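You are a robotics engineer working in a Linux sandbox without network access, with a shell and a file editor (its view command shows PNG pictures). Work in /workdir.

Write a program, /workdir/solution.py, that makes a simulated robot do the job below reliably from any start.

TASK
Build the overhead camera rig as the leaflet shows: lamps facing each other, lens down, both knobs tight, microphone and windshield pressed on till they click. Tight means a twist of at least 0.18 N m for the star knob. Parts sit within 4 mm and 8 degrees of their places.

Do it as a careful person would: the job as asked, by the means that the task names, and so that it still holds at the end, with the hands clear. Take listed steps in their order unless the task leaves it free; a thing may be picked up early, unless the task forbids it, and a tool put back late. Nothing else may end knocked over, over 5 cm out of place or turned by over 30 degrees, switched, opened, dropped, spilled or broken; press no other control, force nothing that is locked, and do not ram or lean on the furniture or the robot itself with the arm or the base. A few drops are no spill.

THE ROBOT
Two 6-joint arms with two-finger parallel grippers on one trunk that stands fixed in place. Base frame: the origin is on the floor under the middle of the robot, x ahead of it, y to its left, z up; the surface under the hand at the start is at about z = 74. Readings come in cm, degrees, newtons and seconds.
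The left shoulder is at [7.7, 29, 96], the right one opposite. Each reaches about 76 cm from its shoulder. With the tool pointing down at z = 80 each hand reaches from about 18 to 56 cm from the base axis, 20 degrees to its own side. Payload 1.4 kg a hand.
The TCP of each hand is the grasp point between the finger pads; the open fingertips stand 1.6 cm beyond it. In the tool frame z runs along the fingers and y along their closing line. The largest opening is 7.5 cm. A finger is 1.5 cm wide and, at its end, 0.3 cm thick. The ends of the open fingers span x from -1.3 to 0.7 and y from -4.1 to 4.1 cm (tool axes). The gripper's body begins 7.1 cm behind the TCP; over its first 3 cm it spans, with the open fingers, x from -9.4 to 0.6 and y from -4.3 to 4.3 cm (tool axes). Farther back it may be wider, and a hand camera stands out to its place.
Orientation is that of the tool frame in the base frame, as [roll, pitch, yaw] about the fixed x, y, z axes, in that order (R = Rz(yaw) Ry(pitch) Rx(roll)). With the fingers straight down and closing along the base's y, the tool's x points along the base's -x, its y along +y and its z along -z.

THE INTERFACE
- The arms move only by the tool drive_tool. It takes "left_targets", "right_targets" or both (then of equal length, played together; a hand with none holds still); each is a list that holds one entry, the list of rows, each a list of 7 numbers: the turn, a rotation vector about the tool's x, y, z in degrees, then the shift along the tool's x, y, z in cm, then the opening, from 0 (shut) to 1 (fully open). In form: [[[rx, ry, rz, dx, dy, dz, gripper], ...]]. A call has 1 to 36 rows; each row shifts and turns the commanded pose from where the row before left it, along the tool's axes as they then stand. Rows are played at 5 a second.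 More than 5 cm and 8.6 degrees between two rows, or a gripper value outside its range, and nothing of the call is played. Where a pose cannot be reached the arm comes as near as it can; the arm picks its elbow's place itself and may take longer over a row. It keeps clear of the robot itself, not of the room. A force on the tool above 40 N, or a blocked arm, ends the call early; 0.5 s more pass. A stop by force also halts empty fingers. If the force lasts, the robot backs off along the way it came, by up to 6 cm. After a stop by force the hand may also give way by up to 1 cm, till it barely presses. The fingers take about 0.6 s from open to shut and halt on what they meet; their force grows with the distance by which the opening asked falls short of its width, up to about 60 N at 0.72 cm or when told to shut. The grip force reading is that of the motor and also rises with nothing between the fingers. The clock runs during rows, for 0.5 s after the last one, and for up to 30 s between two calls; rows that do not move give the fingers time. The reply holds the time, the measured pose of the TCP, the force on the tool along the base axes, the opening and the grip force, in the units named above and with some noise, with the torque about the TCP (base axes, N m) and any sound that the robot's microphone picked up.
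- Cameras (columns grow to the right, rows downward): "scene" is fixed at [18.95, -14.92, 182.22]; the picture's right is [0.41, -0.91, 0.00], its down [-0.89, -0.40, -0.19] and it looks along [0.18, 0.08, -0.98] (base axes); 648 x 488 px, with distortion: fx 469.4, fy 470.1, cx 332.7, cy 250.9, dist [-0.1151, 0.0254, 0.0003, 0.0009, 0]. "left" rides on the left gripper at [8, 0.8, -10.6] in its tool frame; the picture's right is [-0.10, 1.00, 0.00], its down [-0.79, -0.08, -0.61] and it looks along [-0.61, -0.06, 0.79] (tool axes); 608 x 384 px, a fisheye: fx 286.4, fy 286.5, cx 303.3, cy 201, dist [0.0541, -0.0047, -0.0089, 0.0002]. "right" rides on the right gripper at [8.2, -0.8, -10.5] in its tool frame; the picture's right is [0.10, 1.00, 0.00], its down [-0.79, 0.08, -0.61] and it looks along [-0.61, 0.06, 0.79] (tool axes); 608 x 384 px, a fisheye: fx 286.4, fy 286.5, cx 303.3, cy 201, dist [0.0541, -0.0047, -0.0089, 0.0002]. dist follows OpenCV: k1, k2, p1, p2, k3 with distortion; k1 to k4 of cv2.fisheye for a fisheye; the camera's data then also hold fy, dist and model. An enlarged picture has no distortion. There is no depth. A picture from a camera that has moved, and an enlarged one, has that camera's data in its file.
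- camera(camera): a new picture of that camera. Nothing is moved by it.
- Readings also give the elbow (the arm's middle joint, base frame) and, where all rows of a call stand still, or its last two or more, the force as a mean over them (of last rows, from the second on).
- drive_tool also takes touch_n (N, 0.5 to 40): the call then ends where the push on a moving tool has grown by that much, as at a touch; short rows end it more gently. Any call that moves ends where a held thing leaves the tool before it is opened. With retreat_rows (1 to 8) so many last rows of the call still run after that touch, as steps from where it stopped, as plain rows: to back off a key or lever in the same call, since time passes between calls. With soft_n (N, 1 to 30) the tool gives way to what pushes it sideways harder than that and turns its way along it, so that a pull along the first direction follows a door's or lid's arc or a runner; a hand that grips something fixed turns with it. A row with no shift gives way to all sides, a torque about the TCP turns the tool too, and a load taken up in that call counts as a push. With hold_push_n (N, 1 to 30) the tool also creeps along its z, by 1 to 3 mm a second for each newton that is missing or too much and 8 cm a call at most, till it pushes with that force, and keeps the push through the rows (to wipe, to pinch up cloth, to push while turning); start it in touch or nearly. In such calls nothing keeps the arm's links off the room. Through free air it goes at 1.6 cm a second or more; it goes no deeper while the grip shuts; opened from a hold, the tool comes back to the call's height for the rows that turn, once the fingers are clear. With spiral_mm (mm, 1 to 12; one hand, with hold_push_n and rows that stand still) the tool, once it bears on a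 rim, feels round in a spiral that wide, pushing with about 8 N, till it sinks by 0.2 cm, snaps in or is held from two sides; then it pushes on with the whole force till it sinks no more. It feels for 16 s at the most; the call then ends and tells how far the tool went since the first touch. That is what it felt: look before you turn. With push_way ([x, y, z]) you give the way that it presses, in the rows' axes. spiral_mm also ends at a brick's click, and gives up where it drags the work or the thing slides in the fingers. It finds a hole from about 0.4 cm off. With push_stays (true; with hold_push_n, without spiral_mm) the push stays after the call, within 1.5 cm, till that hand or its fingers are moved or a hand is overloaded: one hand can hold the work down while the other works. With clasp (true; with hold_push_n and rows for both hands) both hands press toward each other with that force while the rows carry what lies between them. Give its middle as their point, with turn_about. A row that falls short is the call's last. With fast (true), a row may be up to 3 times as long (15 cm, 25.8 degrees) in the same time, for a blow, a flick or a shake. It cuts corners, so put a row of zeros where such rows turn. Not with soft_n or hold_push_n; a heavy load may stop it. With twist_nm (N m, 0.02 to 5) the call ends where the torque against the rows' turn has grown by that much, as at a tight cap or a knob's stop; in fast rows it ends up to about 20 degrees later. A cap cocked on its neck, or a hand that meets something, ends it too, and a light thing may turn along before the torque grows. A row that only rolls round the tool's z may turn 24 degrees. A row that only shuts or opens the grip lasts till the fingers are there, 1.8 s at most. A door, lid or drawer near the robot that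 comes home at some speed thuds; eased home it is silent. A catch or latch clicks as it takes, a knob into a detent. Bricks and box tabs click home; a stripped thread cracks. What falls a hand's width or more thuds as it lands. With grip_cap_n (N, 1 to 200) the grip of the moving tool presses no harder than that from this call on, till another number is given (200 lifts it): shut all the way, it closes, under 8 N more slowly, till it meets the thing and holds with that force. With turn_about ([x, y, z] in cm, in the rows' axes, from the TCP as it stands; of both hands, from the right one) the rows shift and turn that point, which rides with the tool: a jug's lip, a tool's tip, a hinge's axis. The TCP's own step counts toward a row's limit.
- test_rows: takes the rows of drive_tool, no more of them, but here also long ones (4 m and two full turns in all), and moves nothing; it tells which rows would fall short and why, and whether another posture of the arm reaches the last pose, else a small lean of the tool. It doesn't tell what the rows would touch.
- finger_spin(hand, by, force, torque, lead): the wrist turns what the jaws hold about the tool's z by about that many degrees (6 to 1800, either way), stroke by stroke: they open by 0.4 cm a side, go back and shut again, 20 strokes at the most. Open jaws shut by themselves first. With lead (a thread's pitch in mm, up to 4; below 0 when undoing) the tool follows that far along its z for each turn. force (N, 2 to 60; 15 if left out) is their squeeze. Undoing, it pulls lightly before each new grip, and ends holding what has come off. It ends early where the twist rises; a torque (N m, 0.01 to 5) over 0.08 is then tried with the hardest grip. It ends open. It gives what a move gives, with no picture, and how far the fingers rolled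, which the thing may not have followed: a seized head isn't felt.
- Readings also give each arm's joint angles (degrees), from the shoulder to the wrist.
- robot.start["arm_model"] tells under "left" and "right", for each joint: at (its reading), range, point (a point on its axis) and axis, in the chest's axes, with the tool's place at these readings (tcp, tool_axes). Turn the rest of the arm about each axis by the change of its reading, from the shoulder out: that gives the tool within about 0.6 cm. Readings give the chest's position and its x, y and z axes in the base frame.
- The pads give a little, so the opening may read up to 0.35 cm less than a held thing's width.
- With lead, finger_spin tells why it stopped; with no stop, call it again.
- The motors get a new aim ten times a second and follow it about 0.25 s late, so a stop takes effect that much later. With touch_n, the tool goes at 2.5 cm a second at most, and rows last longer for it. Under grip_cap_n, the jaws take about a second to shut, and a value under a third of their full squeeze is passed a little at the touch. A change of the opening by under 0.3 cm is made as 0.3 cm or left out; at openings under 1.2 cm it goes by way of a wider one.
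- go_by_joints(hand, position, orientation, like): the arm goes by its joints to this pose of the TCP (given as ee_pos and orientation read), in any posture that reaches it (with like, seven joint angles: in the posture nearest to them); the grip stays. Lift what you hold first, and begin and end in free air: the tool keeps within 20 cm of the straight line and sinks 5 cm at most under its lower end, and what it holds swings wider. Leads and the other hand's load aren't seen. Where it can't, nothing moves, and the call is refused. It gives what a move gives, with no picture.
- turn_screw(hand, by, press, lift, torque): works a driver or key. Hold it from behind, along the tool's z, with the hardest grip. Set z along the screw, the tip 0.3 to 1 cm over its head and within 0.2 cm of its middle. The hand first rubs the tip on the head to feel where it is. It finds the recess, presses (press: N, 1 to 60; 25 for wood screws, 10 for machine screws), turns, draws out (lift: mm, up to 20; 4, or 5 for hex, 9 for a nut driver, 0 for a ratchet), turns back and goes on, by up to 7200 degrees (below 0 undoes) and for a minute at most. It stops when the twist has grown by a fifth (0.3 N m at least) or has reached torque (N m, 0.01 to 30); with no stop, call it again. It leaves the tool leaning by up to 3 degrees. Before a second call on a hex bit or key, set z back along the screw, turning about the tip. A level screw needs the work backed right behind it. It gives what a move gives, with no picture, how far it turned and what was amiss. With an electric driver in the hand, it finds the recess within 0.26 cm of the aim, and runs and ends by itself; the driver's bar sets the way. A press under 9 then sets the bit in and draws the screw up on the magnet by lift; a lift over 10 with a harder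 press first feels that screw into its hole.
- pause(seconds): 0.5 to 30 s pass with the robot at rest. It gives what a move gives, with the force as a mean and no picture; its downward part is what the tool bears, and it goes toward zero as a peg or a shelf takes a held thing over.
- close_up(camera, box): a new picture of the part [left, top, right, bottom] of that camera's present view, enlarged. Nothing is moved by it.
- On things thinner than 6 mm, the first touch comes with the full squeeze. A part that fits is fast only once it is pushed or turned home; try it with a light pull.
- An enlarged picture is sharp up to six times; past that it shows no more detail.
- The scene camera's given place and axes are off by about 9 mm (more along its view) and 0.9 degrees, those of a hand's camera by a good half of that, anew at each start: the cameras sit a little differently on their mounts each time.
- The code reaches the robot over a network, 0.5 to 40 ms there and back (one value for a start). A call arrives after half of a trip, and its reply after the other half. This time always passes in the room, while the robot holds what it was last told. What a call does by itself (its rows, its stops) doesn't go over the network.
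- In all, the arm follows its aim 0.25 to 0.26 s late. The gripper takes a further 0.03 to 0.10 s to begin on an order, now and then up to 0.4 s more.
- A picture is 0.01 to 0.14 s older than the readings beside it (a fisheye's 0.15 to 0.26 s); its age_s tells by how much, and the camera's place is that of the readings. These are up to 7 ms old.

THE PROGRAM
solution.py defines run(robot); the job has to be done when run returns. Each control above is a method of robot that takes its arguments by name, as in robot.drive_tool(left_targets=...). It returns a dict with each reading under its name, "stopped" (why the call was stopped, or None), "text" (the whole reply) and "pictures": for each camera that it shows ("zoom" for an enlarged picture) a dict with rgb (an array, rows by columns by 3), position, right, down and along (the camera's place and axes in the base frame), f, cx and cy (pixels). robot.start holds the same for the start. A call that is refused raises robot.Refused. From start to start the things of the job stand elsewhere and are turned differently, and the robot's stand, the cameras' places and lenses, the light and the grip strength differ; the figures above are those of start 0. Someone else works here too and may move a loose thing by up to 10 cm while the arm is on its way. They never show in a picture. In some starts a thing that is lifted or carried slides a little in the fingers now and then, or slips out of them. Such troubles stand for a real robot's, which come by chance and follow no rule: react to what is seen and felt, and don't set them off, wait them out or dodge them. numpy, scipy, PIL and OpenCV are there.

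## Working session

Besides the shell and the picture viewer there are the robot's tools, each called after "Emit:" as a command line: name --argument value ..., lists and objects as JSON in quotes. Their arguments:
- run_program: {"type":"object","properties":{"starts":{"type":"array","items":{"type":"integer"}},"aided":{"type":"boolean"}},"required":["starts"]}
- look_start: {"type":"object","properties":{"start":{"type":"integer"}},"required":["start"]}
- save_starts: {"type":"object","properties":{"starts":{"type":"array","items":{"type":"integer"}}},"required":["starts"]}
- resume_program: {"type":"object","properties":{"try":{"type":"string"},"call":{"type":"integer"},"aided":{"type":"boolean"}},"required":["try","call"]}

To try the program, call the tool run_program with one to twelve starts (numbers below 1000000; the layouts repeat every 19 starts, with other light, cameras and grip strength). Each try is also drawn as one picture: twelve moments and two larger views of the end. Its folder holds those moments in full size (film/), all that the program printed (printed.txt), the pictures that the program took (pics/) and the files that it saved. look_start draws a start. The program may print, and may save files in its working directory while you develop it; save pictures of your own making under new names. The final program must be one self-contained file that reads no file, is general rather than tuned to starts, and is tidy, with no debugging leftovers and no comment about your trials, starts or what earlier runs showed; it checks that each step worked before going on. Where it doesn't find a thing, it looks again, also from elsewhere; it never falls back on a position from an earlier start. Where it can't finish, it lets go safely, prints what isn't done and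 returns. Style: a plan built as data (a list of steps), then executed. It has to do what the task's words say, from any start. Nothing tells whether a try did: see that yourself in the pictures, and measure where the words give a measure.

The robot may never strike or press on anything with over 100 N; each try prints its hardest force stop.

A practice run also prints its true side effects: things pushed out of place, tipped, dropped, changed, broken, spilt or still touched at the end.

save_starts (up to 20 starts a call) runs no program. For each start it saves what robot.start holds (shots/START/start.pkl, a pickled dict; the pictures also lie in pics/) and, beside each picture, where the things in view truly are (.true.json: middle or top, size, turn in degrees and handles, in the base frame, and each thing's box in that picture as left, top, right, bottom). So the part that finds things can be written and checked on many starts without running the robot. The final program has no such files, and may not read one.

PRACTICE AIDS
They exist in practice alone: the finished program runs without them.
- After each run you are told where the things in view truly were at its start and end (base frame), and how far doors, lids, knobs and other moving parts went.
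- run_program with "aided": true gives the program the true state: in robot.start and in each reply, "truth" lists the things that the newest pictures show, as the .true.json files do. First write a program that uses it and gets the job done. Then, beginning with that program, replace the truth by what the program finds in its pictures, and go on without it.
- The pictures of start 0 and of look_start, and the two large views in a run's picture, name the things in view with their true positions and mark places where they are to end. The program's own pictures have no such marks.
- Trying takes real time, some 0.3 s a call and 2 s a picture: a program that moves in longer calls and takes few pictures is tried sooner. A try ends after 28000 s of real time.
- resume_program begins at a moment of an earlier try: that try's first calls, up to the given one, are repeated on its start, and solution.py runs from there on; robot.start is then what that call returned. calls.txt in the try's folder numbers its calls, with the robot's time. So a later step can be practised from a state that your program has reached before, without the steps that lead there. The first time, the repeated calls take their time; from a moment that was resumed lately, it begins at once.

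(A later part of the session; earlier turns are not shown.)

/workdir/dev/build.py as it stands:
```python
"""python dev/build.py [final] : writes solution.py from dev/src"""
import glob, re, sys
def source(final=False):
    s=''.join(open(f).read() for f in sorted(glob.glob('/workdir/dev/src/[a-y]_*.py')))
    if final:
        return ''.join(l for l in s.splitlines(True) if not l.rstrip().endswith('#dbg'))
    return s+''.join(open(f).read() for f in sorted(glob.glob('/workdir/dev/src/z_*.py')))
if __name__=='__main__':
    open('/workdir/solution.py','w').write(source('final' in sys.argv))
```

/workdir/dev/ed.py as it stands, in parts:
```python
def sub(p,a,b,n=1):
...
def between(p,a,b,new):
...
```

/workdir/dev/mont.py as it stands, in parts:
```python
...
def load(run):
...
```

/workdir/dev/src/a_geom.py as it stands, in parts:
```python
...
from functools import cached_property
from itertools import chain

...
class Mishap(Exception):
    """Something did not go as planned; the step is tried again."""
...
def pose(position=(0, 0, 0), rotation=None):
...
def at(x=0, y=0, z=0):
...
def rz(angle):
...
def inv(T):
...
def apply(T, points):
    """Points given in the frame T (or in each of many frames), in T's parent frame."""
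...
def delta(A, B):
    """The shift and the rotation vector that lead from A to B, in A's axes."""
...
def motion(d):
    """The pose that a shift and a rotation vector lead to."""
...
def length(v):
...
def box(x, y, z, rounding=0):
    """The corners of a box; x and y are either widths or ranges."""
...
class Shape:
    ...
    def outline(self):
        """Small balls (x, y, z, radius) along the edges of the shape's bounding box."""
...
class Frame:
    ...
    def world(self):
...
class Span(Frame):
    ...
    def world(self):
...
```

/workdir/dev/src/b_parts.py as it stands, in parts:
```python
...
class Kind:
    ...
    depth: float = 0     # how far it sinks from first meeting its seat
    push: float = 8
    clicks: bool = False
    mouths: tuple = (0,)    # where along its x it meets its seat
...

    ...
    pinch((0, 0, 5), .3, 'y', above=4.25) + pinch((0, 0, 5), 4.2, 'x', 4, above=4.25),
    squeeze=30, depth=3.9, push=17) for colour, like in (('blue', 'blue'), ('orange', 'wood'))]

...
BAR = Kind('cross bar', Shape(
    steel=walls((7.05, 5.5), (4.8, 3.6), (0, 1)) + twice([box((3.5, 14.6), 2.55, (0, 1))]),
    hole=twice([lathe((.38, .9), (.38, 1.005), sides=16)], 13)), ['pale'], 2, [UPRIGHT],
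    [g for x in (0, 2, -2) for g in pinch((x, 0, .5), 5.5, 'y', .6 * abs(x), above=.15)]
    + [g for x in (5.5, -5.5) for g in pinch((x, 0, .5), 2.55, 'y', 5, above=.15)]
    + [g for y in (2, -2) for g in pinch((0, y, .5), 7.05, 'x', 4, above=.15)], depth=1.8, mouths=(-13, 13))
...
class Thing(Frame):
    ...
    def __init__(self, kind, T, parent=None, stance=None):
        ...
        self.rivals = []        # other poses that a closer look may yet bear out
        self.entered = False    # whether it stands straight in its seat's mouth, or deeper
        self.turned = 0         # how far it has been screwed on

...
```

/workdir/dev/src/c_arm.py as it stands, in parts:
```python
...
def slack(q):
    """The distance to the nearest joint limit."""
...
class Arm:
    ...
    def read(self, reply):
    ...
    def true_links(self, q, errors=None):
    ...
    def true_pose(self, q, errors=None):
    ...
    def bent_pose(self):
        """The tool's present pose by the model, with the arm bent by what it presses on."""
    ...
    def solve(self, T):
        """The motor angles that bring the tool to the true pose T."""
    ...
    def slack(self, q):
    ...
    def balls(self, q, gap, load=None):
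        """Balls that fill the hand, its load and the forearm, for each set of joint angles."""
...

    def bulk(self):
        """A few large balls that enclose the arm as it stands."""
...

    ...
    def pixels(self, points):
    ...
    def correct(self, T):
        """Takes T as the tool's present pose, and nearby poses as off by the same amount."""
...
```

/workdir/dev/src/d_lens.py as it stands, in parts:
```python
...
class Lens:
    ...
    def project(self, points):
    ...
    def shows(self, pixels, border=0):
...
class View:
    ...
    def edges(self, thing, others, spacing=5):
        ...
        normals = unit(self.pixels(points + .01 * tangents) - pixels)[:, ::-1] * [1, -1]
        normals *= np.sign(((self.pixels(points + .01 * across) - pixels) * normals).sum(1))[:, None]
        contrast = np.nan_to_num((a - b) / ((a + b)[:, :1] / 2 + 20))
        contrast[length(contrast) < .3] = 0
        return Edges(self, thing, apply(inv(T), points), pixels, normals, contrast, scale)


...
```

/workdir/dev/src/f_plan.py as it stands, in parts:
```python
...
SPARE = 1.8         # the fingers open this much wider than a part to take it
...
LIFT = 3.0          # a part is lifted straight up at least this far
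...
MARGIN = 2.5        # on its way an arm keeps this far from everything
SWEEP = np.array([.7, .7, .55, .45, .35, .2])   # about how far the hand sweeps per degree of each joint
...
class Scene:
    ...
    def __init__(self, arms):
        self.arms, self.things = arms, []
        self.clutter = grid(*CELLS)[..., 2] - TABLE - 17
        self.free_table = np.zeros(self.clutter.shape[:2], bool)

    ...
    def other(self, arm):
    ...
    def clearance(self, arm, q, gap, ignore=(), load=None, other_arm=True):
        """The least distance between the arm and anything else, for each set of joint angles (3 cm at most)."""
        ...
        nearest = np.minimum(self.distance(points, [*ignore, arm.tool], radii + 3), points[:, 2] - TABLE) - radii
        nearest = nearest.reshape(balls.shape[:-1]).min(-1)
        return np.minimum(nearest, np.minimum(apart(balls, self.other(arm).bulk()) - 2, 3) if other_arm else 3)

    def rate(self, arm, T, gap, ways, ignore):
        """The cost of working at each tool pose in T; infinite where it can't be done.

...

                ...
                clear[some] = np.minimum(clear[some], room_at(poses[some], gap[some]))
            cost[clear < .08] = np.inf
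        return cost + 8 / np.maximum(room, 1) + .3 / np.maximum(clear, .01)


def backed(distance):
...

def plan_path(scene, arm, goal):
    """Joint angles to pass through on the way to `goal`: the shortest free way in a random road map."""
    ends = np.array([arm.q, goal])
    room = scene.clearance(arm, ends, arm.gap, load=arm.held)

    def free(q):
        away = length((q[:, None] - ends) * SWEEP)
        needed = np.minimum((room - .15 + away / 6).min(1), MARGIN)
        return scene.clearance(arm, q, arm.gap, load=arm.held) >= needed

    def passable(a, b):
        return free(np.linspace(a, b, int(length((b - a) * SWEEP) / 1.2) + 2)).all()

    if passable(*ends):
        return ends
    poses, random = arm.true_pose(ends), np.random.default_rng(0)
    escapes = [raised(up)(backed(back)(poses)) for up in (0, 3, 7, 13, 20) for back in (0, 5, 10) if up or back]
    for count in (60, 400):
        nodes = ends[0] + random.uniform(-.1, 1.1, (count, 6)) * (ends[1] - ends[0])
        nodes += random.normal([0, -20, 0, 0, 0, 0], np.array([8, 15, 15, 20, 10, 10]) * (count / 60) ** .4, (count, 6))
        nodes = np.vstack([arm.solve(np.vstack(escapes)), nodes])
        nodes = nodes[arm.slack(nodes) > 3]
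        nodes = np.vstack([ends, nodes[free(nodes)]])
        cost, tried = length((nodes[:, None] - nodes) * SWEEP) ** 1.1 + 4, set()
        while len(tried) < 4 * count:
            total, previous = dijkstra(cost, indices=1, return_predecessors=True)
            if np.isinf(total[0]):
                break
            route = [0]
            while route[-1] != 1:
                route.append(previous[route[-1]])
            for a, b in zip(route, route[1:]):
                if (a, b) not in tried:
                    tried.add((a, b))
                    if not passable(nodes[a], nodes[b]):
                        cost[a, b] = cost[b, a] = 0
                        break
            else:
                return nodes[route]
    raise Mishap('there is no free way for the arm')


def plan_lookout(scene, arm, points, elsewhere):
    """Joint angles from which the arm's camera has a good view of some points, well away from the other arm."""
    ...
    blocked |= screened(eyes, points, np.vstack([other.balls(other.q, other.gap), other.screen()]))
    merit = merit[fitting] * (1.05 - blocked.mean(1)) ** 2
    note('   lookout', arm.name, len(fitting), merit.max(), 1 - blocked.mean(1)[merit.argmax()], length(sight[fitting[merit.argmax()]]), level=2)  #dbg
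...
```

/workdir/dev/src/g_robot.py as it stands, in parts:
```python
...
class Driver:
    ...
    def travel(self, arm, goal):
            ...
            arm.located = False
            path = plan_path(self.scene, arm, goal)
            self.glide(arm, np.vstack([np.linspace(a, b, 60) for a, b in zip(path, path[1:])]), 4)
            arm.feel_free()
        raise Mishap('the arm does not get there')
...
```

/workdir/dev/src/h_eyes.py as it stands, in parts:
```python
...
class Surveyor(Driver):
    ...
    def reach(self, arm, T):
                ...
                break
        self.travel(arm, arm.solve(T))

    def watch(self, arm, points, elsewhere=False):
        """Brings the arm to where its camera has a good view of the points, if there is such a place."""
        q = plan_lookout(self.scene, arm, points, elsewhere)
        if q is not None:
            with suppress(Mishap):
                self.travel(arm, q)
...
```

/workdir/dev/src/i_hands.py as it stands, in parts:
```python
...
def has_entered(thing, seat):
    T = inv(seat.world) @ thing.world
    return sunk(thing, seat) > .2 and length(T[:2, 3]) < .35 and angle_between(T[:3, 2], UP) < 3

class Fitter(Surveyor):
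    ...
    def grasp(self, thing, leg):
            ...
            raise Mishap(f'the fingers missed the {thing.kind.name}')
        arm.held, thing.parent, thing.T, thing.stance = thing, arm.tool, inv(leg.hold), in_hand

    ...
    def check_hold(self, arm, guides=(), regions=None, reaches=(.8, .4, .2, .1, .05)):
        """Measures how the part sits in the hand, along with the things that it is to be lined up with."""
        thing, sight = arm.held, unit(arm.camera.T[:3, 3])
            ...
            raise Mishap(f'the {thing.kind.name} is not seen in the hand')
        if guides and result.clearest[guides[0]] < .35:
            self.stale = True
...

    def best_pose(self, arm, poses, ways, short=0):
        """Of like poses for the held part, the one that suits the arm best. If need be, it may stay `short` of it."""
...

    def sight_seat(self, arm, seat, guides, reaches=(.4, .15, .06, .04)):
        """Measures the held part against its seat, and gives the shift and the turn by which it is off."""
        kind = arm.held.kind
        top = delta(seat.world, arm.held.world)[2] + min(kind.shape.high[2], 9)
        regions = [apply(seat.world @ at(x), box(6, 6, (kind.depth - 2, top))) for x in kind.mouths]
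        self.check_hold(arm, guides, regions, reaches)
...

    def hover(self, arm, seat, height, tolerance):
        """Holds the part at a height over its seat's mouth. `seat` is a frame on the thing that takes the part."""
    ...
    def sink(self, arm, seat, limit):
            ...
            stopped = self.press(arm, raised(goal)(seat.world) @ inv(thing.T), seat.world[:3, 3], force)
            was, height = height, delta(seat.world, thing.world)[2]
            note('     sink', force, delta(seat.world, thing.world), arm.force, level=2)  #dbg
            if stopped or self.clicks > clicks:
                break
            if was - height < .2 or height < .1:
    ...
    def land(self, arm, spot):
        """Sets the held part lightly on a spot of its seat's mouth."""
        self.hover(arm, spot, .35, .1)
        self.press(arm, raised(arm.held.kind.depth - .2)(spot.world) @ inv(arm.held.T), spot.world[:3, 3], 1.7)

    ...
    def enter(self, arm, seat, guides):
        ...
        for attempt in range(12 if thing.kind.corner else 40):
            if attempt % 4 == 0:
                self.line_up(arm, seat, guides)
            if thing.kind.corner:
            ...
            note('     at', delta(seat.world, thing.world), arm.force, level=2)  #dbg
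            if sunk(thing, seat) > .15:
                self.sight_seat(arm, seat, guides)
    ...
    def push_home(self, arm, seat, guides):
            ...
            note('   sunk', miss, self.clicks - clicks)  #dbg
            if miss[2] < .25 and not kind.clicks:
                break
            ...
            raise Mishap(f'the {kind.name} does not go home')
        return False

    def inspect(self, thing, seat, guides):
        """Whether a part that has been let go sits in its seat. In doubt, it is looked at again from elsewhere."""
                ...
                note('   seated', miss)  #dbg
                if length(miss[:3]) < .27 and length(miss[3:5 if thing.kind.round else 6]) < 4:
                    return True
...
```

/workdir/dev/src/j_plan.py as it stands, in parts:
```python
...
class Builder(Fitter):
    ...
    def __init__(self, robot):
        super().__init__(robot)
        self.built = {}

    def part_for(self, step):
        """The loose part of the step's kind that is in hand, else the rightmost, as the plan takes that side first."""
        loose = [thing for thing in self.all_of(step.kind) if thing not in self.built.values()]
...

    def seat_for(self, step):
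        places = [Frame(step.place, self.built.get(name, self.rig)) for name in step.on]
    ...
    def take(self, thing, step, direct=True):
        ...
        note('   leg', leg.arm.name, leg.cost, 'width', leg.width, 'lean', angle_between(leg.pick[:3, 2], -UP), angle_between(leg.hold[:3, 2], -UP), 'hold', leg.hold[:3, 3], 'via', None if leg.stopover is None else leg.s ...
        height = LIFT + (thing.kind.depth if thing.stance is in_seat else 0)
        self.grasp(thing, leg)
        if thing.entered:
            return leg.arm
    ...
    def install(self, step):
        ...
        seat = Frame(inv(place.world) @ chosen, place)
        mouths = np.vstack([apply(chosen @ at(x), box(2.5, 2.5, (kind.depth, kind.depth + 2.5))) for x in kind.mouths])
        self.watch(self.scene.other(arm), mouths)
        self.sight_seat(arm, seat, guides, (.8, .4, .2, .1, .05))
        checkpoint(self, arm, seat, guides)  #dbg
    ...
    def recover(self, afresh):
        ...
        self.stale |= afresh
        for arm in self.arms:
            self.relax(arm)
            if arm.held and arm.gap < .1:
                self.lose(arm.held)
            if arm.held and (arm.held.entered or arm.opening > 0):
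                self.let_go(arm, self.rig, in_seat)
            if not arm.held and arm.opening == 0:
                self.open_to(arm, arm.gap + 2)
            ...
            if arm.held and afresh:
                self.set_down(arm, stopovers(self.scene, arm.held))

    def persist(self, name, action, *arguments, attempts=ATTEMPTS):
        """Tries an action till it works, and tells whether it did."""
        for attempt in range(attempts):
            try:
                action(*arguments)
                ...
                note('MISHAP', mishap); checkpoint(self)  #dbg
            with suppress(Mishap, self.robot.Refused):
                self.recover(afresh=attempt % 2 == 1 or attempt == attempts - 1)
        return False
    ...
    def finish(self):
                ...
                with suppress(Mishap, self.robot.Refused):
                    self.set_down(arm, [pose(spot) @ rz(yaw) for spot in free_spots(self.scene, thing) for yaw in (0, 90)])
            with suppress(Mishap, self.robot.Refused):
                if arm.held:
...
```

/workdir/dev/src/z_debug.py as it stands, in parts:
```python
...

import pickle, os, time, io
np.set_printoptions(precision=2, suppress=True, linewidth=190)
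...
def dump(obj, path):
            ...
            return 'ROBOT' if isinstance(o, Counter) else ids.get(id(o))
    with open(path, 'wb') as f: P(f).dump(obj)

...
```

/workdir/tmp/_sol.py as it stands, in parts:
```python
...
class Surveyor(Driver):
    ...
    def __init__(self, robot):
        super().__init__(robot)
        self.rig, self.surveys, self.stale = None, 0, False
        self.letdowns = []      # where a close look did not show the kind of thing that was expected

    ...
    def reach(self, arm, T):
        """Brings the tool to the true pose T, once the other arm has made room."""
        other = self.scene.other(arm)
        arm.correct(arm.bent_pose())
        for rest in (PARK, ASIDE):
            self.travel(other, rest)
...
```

View /workdir/tmp/sn.png

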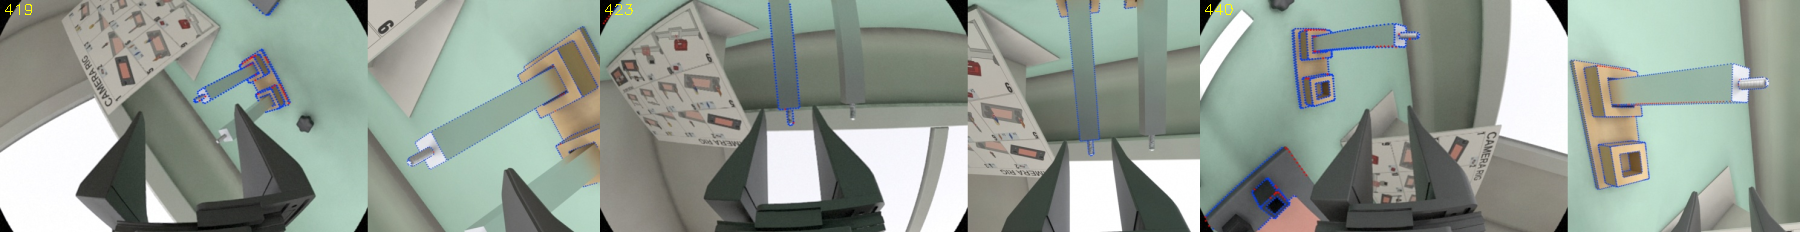

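```bash
cd /workdir && export OMP_NUM_THREADS=1 && cp -r dev/src tmp/src_028 && cat > tmp/e1.py <<'E'
exec(open('dev/ed.py').read())
between('f_plan.py','def plan_path(','def plan_lookout(','''def plan_path(scene, arm, goal):
    """Joint angles to pass through on the way to `goal`, and the distance that the arm keeps from things on it.

    Free ways are grown out of both ends till two can be joined. The longer that takes, the closer they may pass."""
    ends, random = np.array([arm.q, goal]), np.random.default_rng(0)
    room = scene.clearance(arm, ends, arm.gap, load=arm.held)

    def passable(starts, stops):
        counts = (length((stops - starts) * SWEEP) / min(margin, 1.2)).astype(int) + 2
        q = np.vstack([np.linspace(*leg) for leg in zip(*np.broadcast_arrays(starts, stops), counts)])
        needed = np.minimum((room - .15 + length((q[:, None] - ends) * SWEEP) / 6).min(1), margin)
        return np.logical_and.reduceat(scene.clearance(arm, q, arm.gap, load=arm.held) >= needed, counts.cumsum() - counts)

    def grown(ways):
        """Further ways that go on from the newer ones: up, back along the fingers, and later also at random."""
        ways = [ways[i] for i in random.integers(len(ways) // 2, len(ways), 50)]
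        tips, (up, back, scatter) = np.array([way[-1] for way in ways]), random.random((3, len(ways))) ** 2
        jolts = random.normal(size=(len(ways), 6)) * [5, 5, 5, 12, 12, 12] * scatter[:, None] * min(generation, 1)
        q = arm.solve(raised(20 * up)(backed(10 * back)(arm.correction @ arm.true_pose(tips) @ motion(jolts))))
        usable = (arm.slack(q) > 3) & passable(tips, q)
        return [np.vstack([way, tip]) for way, tip in compress(zip(ways, q), usable)]

    def shortened(route):
        if len(route) < 3:
            return list(route)
        return [route[0], *shortened(route[1 + np.flatnonzero(passable(route[0], route[1:])).max(initial=0):])]

    outward, inward = [ends[:1]], [ends[1:]]
    for generation, margin in enumerate([MARGIN] * 4 + [1.6] * 4 + [.9] * 8 if room[1] > -1 else []):
        pairs = np.unique(random.integers(0, [len(outward), len(inward)], (96, 2)), axis=0)
        routes = [(np.vstack([outward[i], inward[j][::-1]]), outward[i][-1], inward[j][-1]) for i, j in pairs]
        routes.sort(key=lambda route: length(np.diff(route[0], axis=0) * SWEEP).sum())
        for first in range(0, len(routes), 12):
            some, starts, stops = zip(*routes[first:first + 12])
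            for route in compress(some, passable(np.array(starts), np.array(stops))):
                return shortened(route), margin
        outward, inward = outward + grown(outward), inward + grown(inward)
    raise Mishap('there is no free way for the arm')


''')
sub('f_plan.py','''        nearest = nearest.reshape(balls.shape[:-1]).min(-1)
''','''        nearest = nearest.reshape(balls.shape[:-1]).min(-1)
        if load is not None:
            nearest = np.minimum(nearest, arm.room_for(load, q))
''')
sub('c_arm.py','''    def bulk(self):''','''    def room_for(self, load, q):
        """The least distance between the load and the arm's own upper arm, for each set of joint angles."""
        frames = self.true_links(q)
        points = apply(inv(frames[1]) @ frames[6] @ load.T, load.shape.outline()[:, :3])
        return length(points - points.clip(0, [0, 0, 26.4])).min(-1) - 6

    def bulk(self):''')
sub('f_plan.py','''        self.arms, self.things = arms, []
''','''        self.arms, self.things = arms, []
        self.shunned = []       # tool poses at which the present step has failed
''')
sub('f_plan.py','''            cost[clear < .08] = np.inf
''','''            cost[clear < .08] = np.inf
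        for failed in self.shunned:
            cost += 4 * (length(delta(failed, T) / [15, 15, 15, 25, 25, 25]) < 1)
''')
sub('f_plan.py','''    merit = merit[fitting] * (1.05''','''    blocked |= ~arm.lens.shows(arm.lens.project(apply(inv(cameras[fitting]), points)), np.array([75, 10]))
    merit = merit[fitting] * (1.05''')
sub('g_robot.py','''            path = plan_path(self.scene, arm, goal)
            self.glide(arm, np.vstack([np.linspace(a, b, 60) for a, b in zip(path, path[1:])]), 4)
''','''            path, margin = plan_path(self.scene, arm, goal)
            if margin < MARGIN: note('   narrow path', len(path), margin)  #dbg
            self.glide(arm, np.vstack([np.linspace(a, b, 60) for a, b in zip(path, path[1:])]), 1.6 * margin)
''')
sub('g_robot.py','''        for arm in self.arms:
            self.travel(arm, PARK)
        for arm in self.arms:
            for q in places:
                if self.surveys > 1 and (arm.slack(q) < 2 or self.scene.clearance(arm, q, arm.gap) < MARGIN):
                    continue
''','''        arms = [arm for arm in self.arms if arm.held is None or arm.held.shape.radius < 6]
        for arm in arms:
            self.travel(arm, PARK)
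        for arm in arms:
            for q in places:
                if self.surveys > 1 and min(arm.slack(q), self.scene.clearance(arm, q, arm.gap, load=arm.held)) < MARGIN:
                    continue
''')
sub('g_robot.py','''        other = self.scene.other(arm)
        arm.correct(arm.bent_pose())
''','''        other, self.last_goal = self.scene.other(arm), T
        arm.correct(arm.bent_pose())
''')
sub('g_robot.py','''        self.rig, self.surveys, self.stale = None, 0, False
''','''        self.rig, self.surveys, self.stale, self.last_goal = None, 0, False, np.eye(4)
''')
sub('d_lens.py','''        normals *= np.sign(((self.pixels(points + .01 * across) - pixels) * normals).sum(1))[:, None]
''','''        scales = ((self.pixels(points + .01 * across) - pixels) * normals).sum(1) / .01
        normals *= np.sign(scales)[:, None]
''')
sub('d_lens.py','pixels, normals, contrast, scale)','pixels, normals, contrast, np.median(np.abs(scales)))')
sub('b_parts.py','''    push: float = 8
''','''    lead: float = .2     # and how far till it is sure to be in
    push: float = 8
''')
sub('b_parts.py','squeeze=30, depth=3.9, push=17','squeeze=30, depth=3.9, lead=.65, push=17')
sub('b_parts.py','''        self.entered = False ''','''        self.origins = []       # where it has lain on the table
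        self.entered = False ''')
sub('i_hands.py','return sunk(thing, seat) > .2 and','return sunk(thing, seat) > thing.kind.lead and')
sub('i_hands.py','''        arm.held, thing.parent, thing.T, thing.stance = thing''','''        if thing.stance is on_table:
            thing.origins = [thing.T]
        arm.held, thing.parent, thing.T, thing.stance = thing''')
sub('i_hands.py','''        """Measures how the part sits in the hand, along with the things that it is to be lined up with."""''','''        """Measures how the part sits in the hand, and tells how well the things are seen that it is lined up with."""''')
between('i_hands.py','''        if guides and result.clearest[guides[0]] < .35:''','''    def best_pose(''','''        return min((result.clearest[guide] for guide in guides), default=1)

''')
between('i_hands.py','''    def sight_seat(''','''    def hover(''','''    def watch_seat(self, arm, seat, elsewhere=False):
        """Has the other arm's camera watch the seat of the held part."""
        kind = arm.held.kind
        mouths = [apply(seat.world @ at(x), box(2.5, 2.5, (kind.depth, kind.depth + 2.5))) for x in kind.mouths]
        self.watch(self.scene.other(arm), np.vstack(mouths), elsewhere)

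    def sight_seat(self, arm, seat, guides, reaches=(.4, .15, .06, .04)):
        """Measures the held part against its seat, and gives the shift and the turn by which it is off."""
        kind = arm.held.kind
        top = delta(seat.world, arm.held.world)[2] + min(kind.shape.high[2], 9)
        regions = [apply(seat.world @ at(x), box(6, 6, (kind.depth - 2, top))) for x in kind.mouths]
        for needed in (.5, .4, .35):
            if self.check_hold(arm, guides, regions, reaches) > needed:
                return delta(seat.world, arm.held.world)
            self.watch_seat(arm, seat, elsewhere=True)
            reaches = (1.2, .7, .4, .2, .1, .05)
        self.stale = True
        raise Mishap(f'the seat of the {kind.name} is not where it was')

''')
sub('i_hands.py','''            was, height = height, delta(seat.world, thing.world)[2]
''','''            was, (x, y, height) = height, delta(seat.world, thing.world)[:3]
''')
sub('i_hands.py','''            if stopped or self.clicks > clicks:
''','''            if stopped or self.clicks > clicks or np.hypot(x, y) > .4 + .03 * force:
''')
sub('i_hands.py','''        self.hover(arm, spot, .35, .1)
        self.press(arm, raised(arm.held.kind.depth - .2)(spot.world)''','''        kind = arm.held.kind
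        self.hover(arm, spot, .35, .1)
        self.press(arm, raised(kind.depth - kind.lead)(spot.world)''')
sub('i_hands.py','''            if attempt % 4 == 0:
''','''            if attempt % 12 == 8:
                self.watch_seat(arm, seat, elsewhere=True)
            if attempt % 4 == 0:
''')
sub('i_hands.py','if sunk(thing, seat) > .15:','if sunk(thing, seat) > .75 * thing.kind.lead:')
between('i_hands.py','''            if miss[2] < .25 and not kind.clicks:''','''        return False

    def inspect''','''            if (miss[2] < .25 and not kind.clicks) or (sunk(thing, seat) < kind.depth / 2 and not has_entered(thing, seat)):
                break
        if sunk(thing, seat) < kind.depth / 2:
            self.lift(arm, sunk(thing, seat) + 1)
            raise Mishap(f'the {kind.name} does not go home')
''')
sub('i_hands.py','if length(miss[:3]) < .27 and','if length(miss[:3] * [1, 1, .75]) < .27 and')
between('j_plan.py','''        """The loose part of the step's kind that''','''    def seat_for''','''        """The loose part that the step has begun on, else the rightmost of its kind, as the plan takes that side first."""
        loose = [thing for thing in self.all_of(step.kind) if thing not in self.built.values()]
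        if self.begun.get(step) in loose:
            return self.begun[step]
        return min(loose, key=lambda thing: (thing in self.begun.values(), thing.world[1, 3]), default=None)

''')
sub('j_plan.py','''        self.built = {}
''','''        self.begun, self.built = {}, {}
''')
sub('j_plan.py','''        height = LIFT + (thing.kind.depth if thing.stance is in_seat else 0)
        self.grasp(thing, leg)
''','''        height = LIFT + {in_seat: thing.kind.depth, in_slot: 1}.get(thing.stance, 0)
        self.grasp(thing, leg)
        self.begun[step] = thing
''')
between('j_plan.py','''        mouths = np.vstack(''','''        self.sight_seat(arm, seat, guides, (.8''','''        self.watch_seat(arm, seat)
''')
sub('j_plan.py','self.set_down(arm, stopovers(self.scene, arm.held))','self.set_down(arm, stopovers(self.scene, arm.held) + arm.held.origins)')
sub('j_plan.py','''        for attempt in range(attempts):
            try:''','''        self.scene.shunned = []
        for attempt in range(attempts):
            try:''')
sub('j_plan.py','''            with suppress(Mishap, self.robot.Refused):
                self.recover(''','''            self.scene.shunned += [self.last_goal] * (attempt > 0)
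            with suppress(Mishap, self.robot.Refused):
                self.recover(''')
sub('j_plan.py','''                    self.set_down(arm, [pose(spot) @ rz(yaw) for spot in free_spots(self.scene, thing) for yaw in (0, 90)])
''','''                    places = [pose(spot) @ rz(yaw) for spot in free_spots(self.scene, thing) for yaw in (0, 90)]
                    self.set_down(arm, places + thing.origins)
''')
E
python tmp/e1.py; grep -n "^from itertools\|dijkstra" dev/src/*.py; sed -i 's/^from itertools import chain/from itertools import chain, compress/; /import dijkstra/d' dev/src/a_geom.py; head -20 dev/src/a_geom.py
cat > tmp/u2.py <<'E'
exec(open('/workdir/dev/lib.py').read())
def fix(b):
    b.begun={}; b.scene.shunned=[]; return b
def go(b,arm,g):
    t=time.time()
    try:
        p,m=plan_path(b.scene,arm,g); p=np.array(p); print(len(p),m,round(length(np.diff(p,axis=0)*SWEEP).sum()),round(length((p[0]-p[-1])*SWEEP)),round(time.time()-t,1)); return p
    except Mishap as e: print(e,time.time()-t, b.scene.clearance(arm,np.array([arm.q,g]),arm.gap,load=arm.held))
b=fix(restore('/workdir/runs/028_start13/cp_525.pkl')[0])
step=PLAN[9]; th=b.part_for(step)
leg=plan_carry(b.scene,th,b.seat_for(step).world)
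arm=leg.arm; T=backed(standoff(th.shape,leg.hold,leg.width+SPARE))(leg.pick)
p=go(b,arm,arm.solve(T)); print(arm.true_pose(p)[:,:3,3])
b=fix(restore('/workdir/runs/028_start21/cp_676.pkl')[0])
step=PLAN[8]; arm=b.arms[1]; place=b.seat_for(step)
ch=b.best_pose(arm,seat_poses(BAR,place.world),seat_ways(BAR,place.world))
p=go(b,arm,arm.solve(raised(4.3)(ch)@inv(arm.held.T))); print(p, arm.true_pose(p)[:,:3,3])
go(b,arm,PARK)
E
python tmp/u2.py
```

```text
dev/src/a_geom.py:12:from itertools import chain
dev/src/a_geom.py:17:from scipy.sparse.csgraph import dijkstra
"""Builds the overhead camera rig of the leaflet with two arms.

The hands' cameras survey the table and calibrate the arms against the rig's base. For each step
of PLAN the part is found, a grasp is chosen that suits both its present and its final place (by
way of the table if none does), and the part is lined up by sight, seated by feel and inspected.
Lengths are in cm, angles in degrees, forces in N. A pose is a 4 x 4 matrix.
"""
from contextlib import contextmanager, nullcontext, suppress
from copy import copy
from dataclasses import dataclass
from functools import cached_property
from itertools import chain, compress

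import cv2
import numpy as np
from scipy import linalg, ndimage
from scipy.spatial import ConvexHull
from scipy.spatial.transform import Rotation

TABLE = 74.0
there is no free way for the arm 2.656190872192383 [3.   1.37]Traceback (most recent call last):
  File "/workdir/tmp/e1.py", line 72, in <module>
    sub('g_robot.py','''        for arm in self.arms:
    ~~~^^^^^^^^^^^^^^^^^^^^^^^^^^^^^^^^^^^^^^^^^^^^^^
                self.travel(arm, PARK)
                ^^^^^^^^^^^^^^^^^^^^^^
    ...<10 lines>...
                        continue
                        ^^^^^^^^
    ''')
    ^^^^
  File "<string>", line 2, in sub
AssertionError: ('/workdir/dev/src/g_robot.py', '        for arm in self.arms:\n            self.travel(arm, PARK)\n        for arm in self.arms:\n            for q in places:\n                if self.surveys > 1 and (arm.slack(q) < 2 or self.scene.clearance(arm, q, arm.gap) < MARGIN):\n                    continue\n')
Traceback (most recent call last):
  File "/workdir/tmp/u2.py", line 13, in <module>
    p=go(b,arm,arm.solve(T)); print(arm.true_pose(p)[:,:3,3])
                                    ~~~~~~~~~~~~~^^^
  File "/workdir/tmp/_sol.py", line 560, in true_pose
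    return self.true_links(q, errors)[-1]
           ~~~~~~~~~~~~~~~^^^^^^^^^^^
  File "/workdir/tmp/_sol.py", line 556, in true_links
    bent = q + errors[6:12] + errors[12:18] * gravity_torques(self.side, q)
           ~~^~~~~~~~~~~~~~
TypeError: unsupported operand type(s) for +: 'NoneType' and 'float'
```

```bash
cd /workdir && cat dev/ed.py; sed -n '/def survey/,/def calibrate/p' dev/src/g_robot.py | head -16 | cat -A | cut -c1-150
```

```text
def sub(p,a,b,n=1):
    p='/workdir/dev/src/'+p; s=open(p).read(); assert s.count(a)>=1,(p,a); open(p,'w').write(s.replace(a,b) if n==0 else s.replace(a,b,n))
def between(p,a,b,new):
    p='/workdir/dev/src/'+p; s=open(p).read(); i=s.index(a); j=s.index(b,i) if b else len(s); open(p,'w').write(s[:i]+new+s[j:])
```

```bash
cd /workdir && wc -l dev/src/* tmp/src_028/*; diff tmp/src_028/g_robot.py dev/src/g_robot.py | head -20
```

```text
   244 dev/src/a_geom.py
   172 dev/src/b_parts.py
   242 dev/src/c_arm.py
   245 dev/src/d_lens.py
   160 dev/src/e_find.py
   321 dev/src/f_plan.py
   124 dev/src/g_robot.py
   235 dev/src/h_eyes.py
   260 dev/src/i_hands.py
   188 dev/src/j_plan.py
    10 dev/src/y_exp.py
    97 dev/src/z_debug.py
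   245 tmp/src_028/a_geom.py
   172 tmp/src_028/b_parts.py
   236 tmp/src_028/c_arm.py
   245 tmp/src_028/d_lens.py
   160 tmp/src_028/e_find.py
   317 tmp/src_028/f_plan.py
   123 tmp/src_028/g_robot.py
   235 tmp/src_028/h_eyes.py
   260 tmp/src_028/i_hands.py
   188 tmp/src_028/j_plan.py
    10 tmp/src_028/y_exp.py
    97 tmp/src_028/z_debug.py
  4586 total
59,60c59,61
<             path = plan_path(self.scene, arm, goal)
<             self.glide(arm, np.vstack([np.linspace(a, b, 60) for a, b in zip(path, path[1:])]), 4)
---
>             path, margin = plan_path(self.scene, arm, goal)
>             if margin < MARGIN: note('   narrow path', len(path), margin)  #dbg
>             self.glide(arm, np.vstack([np.linspace(a, b, 60) for a, b in zip(path, path[1:])]), 1.6 * margin)
```

```bash
cd /workdir && export OMP_NUM_THREADS=1 && cp tmp/src_028/[b-z]* dev/src/ && python - <<'E'
s=open('tmp/e1.py').read()
s=s.replace("sub('g_robot.py','''        for arm in self.arms:","sub('h_eyes.py','''        for arm in self.arms:").replace("sub('g_robot.py','''        other = ","sub('h_eyes.py','''        other = ").replace("sub('g_robot.py','''        self.rig,","sub('h_eyes.py','''        self.rig,")
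exec(s)
sub('f_plan.py','''        outward, inward = outward + grown(outward), inward + grown(inward)
''','''        outward, inward = outward + grown(outward), inward + grown(inward)
        if generation > 1: note('   ways', len(outward), len(inward), np.ptp(arm.true_pose(np.array([w[-1] for w in inward]))[:, :3, 3], axis=0), level=4)  #dbg
''')
E
sed -i 's/^def fix(b):/DEBUG["level"]=4\ndef fix(b):/; s/print(arm.true_pose(p)\[:,:3,3\])$/p is None or print(arm.true_pose(p)[:,:3,3])/' tmp/u2.py; python tmp/u2.py 2>&1 | tail -50
```

```text
[0 0s]    ways 93 2 [0.06 0.18 0.19]
[0 0s]    ways 116 2 [0.06 0.18 0.19]
[0 0s]    ways 143 2 [0.06 0.18 0.19]
[0 0s]    ways 163 2 [0.06 0.18 0.19]
[0 0s]    ways 188 2 [0.06 0.18 0.19]
[0 0s]    ways 210 2 [0.06 0.18 0.19]
[0 0s]    ways 232 5 [1.35 2.14 0.77]
[0 0s]    ways 257 6 [1.54 2.28 0.77]
[0 0s]    ways 279 6 [1.54 2.28 0.77]
[0 0s]    ways 309 8 [1.54 3.2  0.77]
[0 0s]    ways 329 9 [1.54 3.2  0.77]
[0 0s]    ways 356 9 [1.54 3.2  0.77]
[0 0s]    ways 375 10 [1.77 3.68 1.56]
[0 0s]    ways 403 11 [1.77 3.82 1.56]
there is no free way for the arm 2.708120107650757 [3.   1.37]
Traceback (most recent call last):
  File "/workdir/tmp/u2.py", line 15, in <module>
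    b=fix(restore('/workdir/runs/028_start21/cp_676.pkl')[0])
          ~~~~~~~^^^^^^^^^^^^^^^^^^^^^^^^^^^^^^^^^^^^^^^^
  File "/workdir/tmp/_sol.py", line 2272, in restore
    return U(open(path, 'rb')).load()
             ~~~~^^^^^^^^^^^^
FileNotFoundError: [Errno 2] No such file or directory: '/workdir/runs/028_start21/cp_676.pkl'
```

```bash
cd /workdir && export OMP_NUM_THREADS=1 && ls runs/028_start21/ | tr '\n' ' ' | cut -c1-600; python - <<'E'
exec(open('dev/ed.py').read())
between('f_plan.py','''    def passable(starts, stops):''','''    def shortened''','''    def headway(starts, stops):
        """Which share of each straight way is free."""
        counts = (length((stops - starts) * SWEEP) / min(margin, 1.2)).astype(int) + 2
        shares, leg = np.concatenate([np.linspace(0, 1, n) for n in counts]), np.repeat(np.arange(len(counts)), counts)
        q = stops[leg] - (stops - starts)[leg] * (1 - shares[:, None])
        needed = np.minimum((room - .15 + length((q[:, None] - ends) * SWEEP) / 6).min(1), margin)
        free = scene.clearance(arm, q, arm.gap, load=arm.held) >= needed
        return np.minimum.reduceat(np.where(free, 1, shares - 1 / (counts[leg] - 1)), counts.cumsum() - counts)

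    def grown(ways):
        """Further ways that go on from the outermost ones: up and back along the fingers, later also at random."""
        tips = np.array([way[-1] for way in ways])
        rarity = (length((tips[:, None] - tips) * SWEEP) < 4).sum(1) ** -2.0
        chosen = random.choice(len(ways), 50, p=rarity / rarity.sum())
        plain = random.random(50) < 1 / (1 + generation)
        up, back = plain * random.random((2, 50)) ** 2
        jolts = motion(random.normal(size=(50, 6)) * [4, 4, 4, 10, 10, 10] * ~plain[:, None])
        tips = tips[chosen]
        aims = arm.solve(raised(20 * up)(backed(10 * back)(arm.correction @ arm.true_pose(tips) @ jolts)))
        steps = (aims - tips) * headway(tips, aims).clip(0)[:, None]
        usable = (arm.slack(tips + steps) > 3) & (length(steps * SWEEP) > .8)
        return [np.vstack([ways[i], tip]) for i, tip in compress(zip(chosen, tips + steps), usable)]

''')
sub('f_plan.py','passable(route[0], route[1:]))','headway(route[0], route[1:]) == 1)')
sub('f_plan.py','passable(np.array(starts), np.array(stops))):','headway(np.array(starts), np.array(stops)) == 1):')
sub('h_eyes.py','''        self.travel(arm, arm.solve(T))

''','''        try:
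            self.travel(arm, arm.solve(T))
        except Mishap:
            self.scene.shunned.append(T)
            raise

''')
E
sed -i 's/cp_676/cp_663/; s/^step=PLAN\[8\]; arm=b.arms\[1\];/step=PLAN[8]; th=b.part_for(step); leg=plan_carry(b.scene,th,b.seat_for(step).world); arm=leg.arm; arm.q=arm.solve(raised(3)(leg.pick)); arm.gap=5.5; arm.tool.T=raised(3)(leg.pick); arm.held=th; th.parent=arm.tool; th.T=inv(leg.hold); b.scene.other(arm).q=PARK;/' tmp/u2.py; python tmp/u2.py 2>&1 | tail -50
```

```text
calls.txt cp_130.pkl cp_147.pkl cp_172.pkl cp_189.pkl cp_237.pkl cp_259.pkl cp_290.pkl cp_307.pkl cp_345.pkl cp_362.pkl cp_415.pkl cp_440.pkl cp_458.pkl cp_577.pkl cp_59.pkl cp_94.pkl film.png log.txt printed.txt s0062_microphone.jpg s0066_microphone.jpg s0073_microphone.jpg s0080_microphone.jpg s0084_microphone.jpg s0094_microphone.jpg s0099_microphone.jpg s0121_microphone.jpg s0134_windshield.jpg s0138_windshield.jpg s0147_windshield.jpg s0152_windshield.jpg s0157_windshield.jpg s0164_windshield.jpg s0176_lamp.jpg s0180_lamp.jpg s0189_lamp.jpg s0194_lamp.jpg s0200_lamp.jpg s0211_lamp.jpg s02
[0 0s]    ways 90 16 [0.91 0.65 0.82]
[0 0s]    ways 129 20 [0.92 1.81 0.82]
[0 0s]    ways 166 37 [2.71 9.3  1.93]
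[0 0s]    ways 199 71 [ 3.48 10.58  3.77]
[0 0s]    ways 238 94 [ 3.48 10.58  4.06]
[0 0s]    ways 274 114 [ 5.25 11.95  5.01]
3 0.9 50 21 1.2
[[ 63.73 -14.86  92.89]
 [ 62.85   0.41  80.17]
 [ 60.36  -7.81  79.68]]
Traceback (most recent call last):
  File "/workdir/tmp/u2.py", line 15, in <module>
    b=fix(restore('/workdir/runs/028_start21/cp_663.pkl')[0])
          ~~~~~~~^^^^^^^^^^^^^^^^^^^^^^^^^^^^^^^^^^^^^^^^
  File "/workdir/tmp/_sol.py", line 2284, in restore
    return U(open(path, 'rb')).load()
             ~~~~^^^^^^^^^^^^
FileNotFoundError: [Errno 2] No such file or directory: '/workdir/runs/028_start21/cp_663.pkl'
```

```bash
cd /workdir && cat dev/dry.py; du -sh runs/028_*; ls -laS runs/028_start21 | head -8
```

```text
exec(open('/workdir/dev/lib.py').read())
DEBUG['level']=0
HAVE={int(p.split('_')[-1][:-4])%19:p for p in glob.glob('/workdir/tmp/stock_*.pkl')}
def builder(s):
    if s in HAVE:
        b=restore(HAVE[s])
    else:
        b=Builder.__new__(Builder); b.arms=[Arm(n,start(s)) for n in ('left','right')]; b.scene=Scene(b.arms); b.built={}; b.letdowns=[]
        b.scene.things=true_things(s); b.rig=b.all_of(BASE)[0]
        for t in b.scene.things:
            if t.kind is not BASE: t.stance=on_table
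            if t.kind in BLOCK_OF: t.attach(b.all_of(BLOCK_OF[t.kind])[0]); t.stance=in_slot
        xy=grid(*FLOOR_PLAN); h=np.zeros(xy.shape[:2]); leaf=[t for t in truth(s) if t['name']=='leaflet']
        if leaf:
            c=leaf[0]['centre']; d=xy[...,0]-(c[0]-9.5); h=np.where((d>0)&(abs(xy[...,1]-c[1])<22),np.minimum(1.5+2.1*d,35),0)
        h[xy[...,1]>b.rig.T[1,3]+51]=10
        b.scene.furnish(h,(h==0)&(xy[...,0]>17.5)&(xy[...,1]>b.rig.T[1,3]-52)); b.leaf=bool(leaf)
    for t in b.scene.things: t.shape=t.kind.shape
    for a in b.arms: a.q=PARK; a.correct(a.bent_pose())
    return b
def plan(b,thing,step,direct=True):
    with b.foresee(step): seat=b.seat_for(step).world
    return plan_carry(b.scene,thing,seat,lambda:b.foresee(step),direct),seat
def dry(s):
    b=builder(s); out=[]; t0=time.time()
    for step in PLAN:
        for later,thing in b.shut_in(step):
            leg,_=plan(b,thing,later,False); out.append(f'<{later.name} {leg.cost:.0f}>')
            if leg.arm: thing.T,thing.parent,thing.stance=leg.stopover,None,on_table
        thing=b.part_for(step); txt=''
        for k in range(3):
            leg,seat=plan(b,thing,step); txt+=f'{leg.cost:.0f}'+(leg.arm.name[0] if leg.arm else '')
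            if leg.stopover is None: break
            thing.T,thing.parent,thing.stance=leg.stopover,None,on_table
        out.append(txt if leg.arm else f'!!{step.name}{txt}{thing.middle[:2].round()}')
        thing.T,thing.parent,thing.stance=seat,None,in_place; b.built[step.name]=thing
    print(s,'*' if s in HAVE else ' ' if b.leaf else '?',' '.join(out),f'({time.time()-t0:.0f}s)',flush=True)
if __name__=='__main__' and len(sys.argv)>1:
    for s in eval(sys.argv[1]): dry(s)
145M	runs/028_start11
140M	runs/028_start13
116M	runs/028_start15
150M	runs/028_start18
127M	runs/028_start21
120M	runs/028_start24
total 129772
-rw-r--r--  1 agent agent 6897765 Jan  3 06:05 cp_458.pkl
-rw-r--r--  1 agent agent 6897521 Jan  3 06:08 cp_577.pkl
-rw-r--r--  1 agent agent 6895174 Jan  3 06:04 cp_440.pkl
-rw-r--r--  1 agent agent 6894247 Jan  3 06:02 cp_362.pkl
-rw-r--r--  1 agent agent 6894006 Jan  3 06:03 cp_415.pkl
-rw-r--r--  1 agent agent 6892539 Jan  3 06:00 cp_307.pkl
-rw-r--r--  1 agent agent 6892296 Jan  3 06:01 cp_345.pkl
```

```bash
cd /workdir && export OMP_NUM_THREADS=1 && python - <<'E'
exec(open('dev/ed.py').read())
sub('z_debug.py',"with open(path, 'wb') as f: P(f).dump(obj)","with gzip.open(path, 'wb', 1) as f: P(f).dump(obj)")
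sub('z_debug.py',"return U(open(path, 'rb')).load()","return U((gzip.open if open(path, 'rb').read(2) == b'\\x1f\\x8b' else open)(path, 'rb')).load()")
sub('z_debug.py',"import pickle, os","import gzip, pickle, os")
s=open('dev/dry.py').read()
s=s.replace("    for a in b.arms: a.q=PARK","    b.begun={}; b.scene.shunned=[]\n    for a in b.arms: a.q=PARK")
s=s.replace("def dry(s):",'''def way(b,arm,T):
    g=PARK if T is None else arm.solve(T); t=time.time()
    try: p,m=plan_path(b.scene,arm,g); r='' if m==MARGIN else f'~{m}'
    except Mishap: r=f'[NOWAY {b.scene.clearance(arm,np.array([arm.q,g]),arm.gap,load=arm.held)}]'
    arm.q=g; arm.correct(arm.bent_pose()); b.t+=time.time()-t
    return r
def carry(b,thing,leg,seat):
    arm=leg.arm; arm.gap=min(7.5,leg.width+SPARE); b.scene.other(arm).q=ASIDE; arm.q=PARK
    r=way(b,arm,backed(standoff(thing.shape,leg.hold,arm.gap))(leg.pick))
    arm.q=arm.solve(raised(3+(thing.stance is in_slot))(leg.pick)); arm.correct(arm.bent_pose()); arm.gap=leg.width
    arm.held,thing.parent,thing.T=thing,arm.tool,inv(leg.hold); k=thing.kind
    if leg.stopover is None: P=b.best_pose(arm,seat_poses(k,seat),seat_ways(k,seat)); h=k.depth+2.5
    else: P=b.best_pose(arm,combine(leg.stopover,k.symmetries),[raised(3)]); h=3
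    r+=','+way(b,arm,raised(h)(P)@leg.hold)
    arm.held,thing.parent,thing.T=None,None,P; arm.gap=min(7.5,leg.width+1.15)
    arm.q=arm.solve(backed(standoff(thing.shape,leg.hold,arm.gap))(P@leg.hold)); arm.correct(arm.bent_pose())
    r+=','+way(b,arm,None)
    return '' if r==',,' else '('+r+')'
def dry(s):''')
s=s.replace("out=[]; t0","out=[]; b.t=0; t0").replace("            if leg.stopover is None: break","            if leg.arm: txt+=carry(b,thing,leg,seat)\n            if leg.stopover is None: break").replace("({time.time()-t0:.0f}s)","({time.time()-t0:.0f}s, paths {b.t:.0f}s)")
open('dev/dry.py','w').write(s)
E
(python dev/dry.py "range(0,19,2)" > tmp/d0.txt 2>&1 &) ; timeout 560 python dev/dry.py "range(1,19,2)" > tmp/d1.txt 2>&1; cat tmp/d0.txt tmp/d1.txt
```

```text
0 * 10r5r 9r4r 2r 1l 3r 3r 3r 2l 9r 4r(~1.6,~1.6,) 4l 3r 7l3r (20s, paths 6s)
2 * 9r4r 4r 2r 2r 3r 3r 14l5r 3l 4r 4r 4l 4r 4r (17s, paths 5s)
4 * 9r4r 4r 3r 2l 3r 3r 3r 2l 4r 9l(,~1.6,)4r 9l4l 3r 3l (17s, paths 4s)
6 * 10r4r 4r 1r 1r 3r 3r 3r 2l 4r 4r 4r 3r 6l3r (17s, paths 4s)
8 * 10r4r 4r 2r 1l 3r 3r 4r 2l 4r 4r 4l 4r 5l (15s, paths 3s)
10 * 10r4r 12r4r 1r 3l 3r 3r 4r 2l 4r 4r 4r 3r(,~1.6,) 3r (17s, paths 4s)
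12 * 9r4r 7r 1r 2r 3r 3r 3r 2l 4r 4r 4r 3r 5l (15s, paths 3s)
14 * 8r 8r 1r 2r 7r 7r 4l 2l 4r(,~1.6,) 4r 4l 3r 5l(,~1.6,) (16s, paths 4s)
16 * 5r 4r 2r 3l 3r 3r 4l 2l 4r 7r 4l 4r 4l (18s, paths 4s)
1 * 4r 8r4r 1r 1l 3r 3r 5r 2l 4r 4r 4l 4r 4l (18s, paths 4s)
3 * 5r 9r4r 1r 2l 3r 4r 3l 2l 4l 5l 5r 6r 4l (15s, paths 3s)
5 * 12r4l 8r 2r 2l 3r 4r 3l 2l 4l 4r 4l 7r3l 4l (16s, paths 3s)
7 * 9r4r 4r 3r 4l1l 3r 3r 3r 2l 4r 5r 4l 3r 4r (17s, paths 4s)
9 * 4r 4r 6r2r 1l 3r 4r 5l 2l 4r 10l4r 6l 7r4r 4l (18s, paths 5s)
11 * 7r 8r4r 1r 3l 3r 3r 4l 3l 5r 10l4r 5l 4r 7l4r (16s, paths 4s)
13 * 8r 4r 3r 2l 3r 3r 3r 2l 5r 5r(~0.9,~0.9,) 5l 4r 4r (21s, paths 9s)
15 * 10r5r 4r 2r 2l 3r 3r 3r 2l 4l 5l 6l 5r 4r (16s, paths 3s)
17 * 9r4r 13r4r 7r1r 1l 3r 4r 4r 2l <right knob 12> 5r 4r 4l 4r 5l (20s, paths 3s)
```

```bash
cd /workdir && tail -1 tmp/d0.txt; python dev/build.py && python -c "import solution" && python -m pyflakes solution.py 2>&1 | head; rm -rf runs/00* runs/01*; free -g | head -2
```

```text
16 * 5r 4r 2r 3l 3r 3r 4l 2l 4r 7r 4l 4r 4l (18s, paths 4s)
python3.13: No module named pyflakes
               total        used        free      shared  buff/cache   available
Mem:               3           0           3           0           0           3
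```

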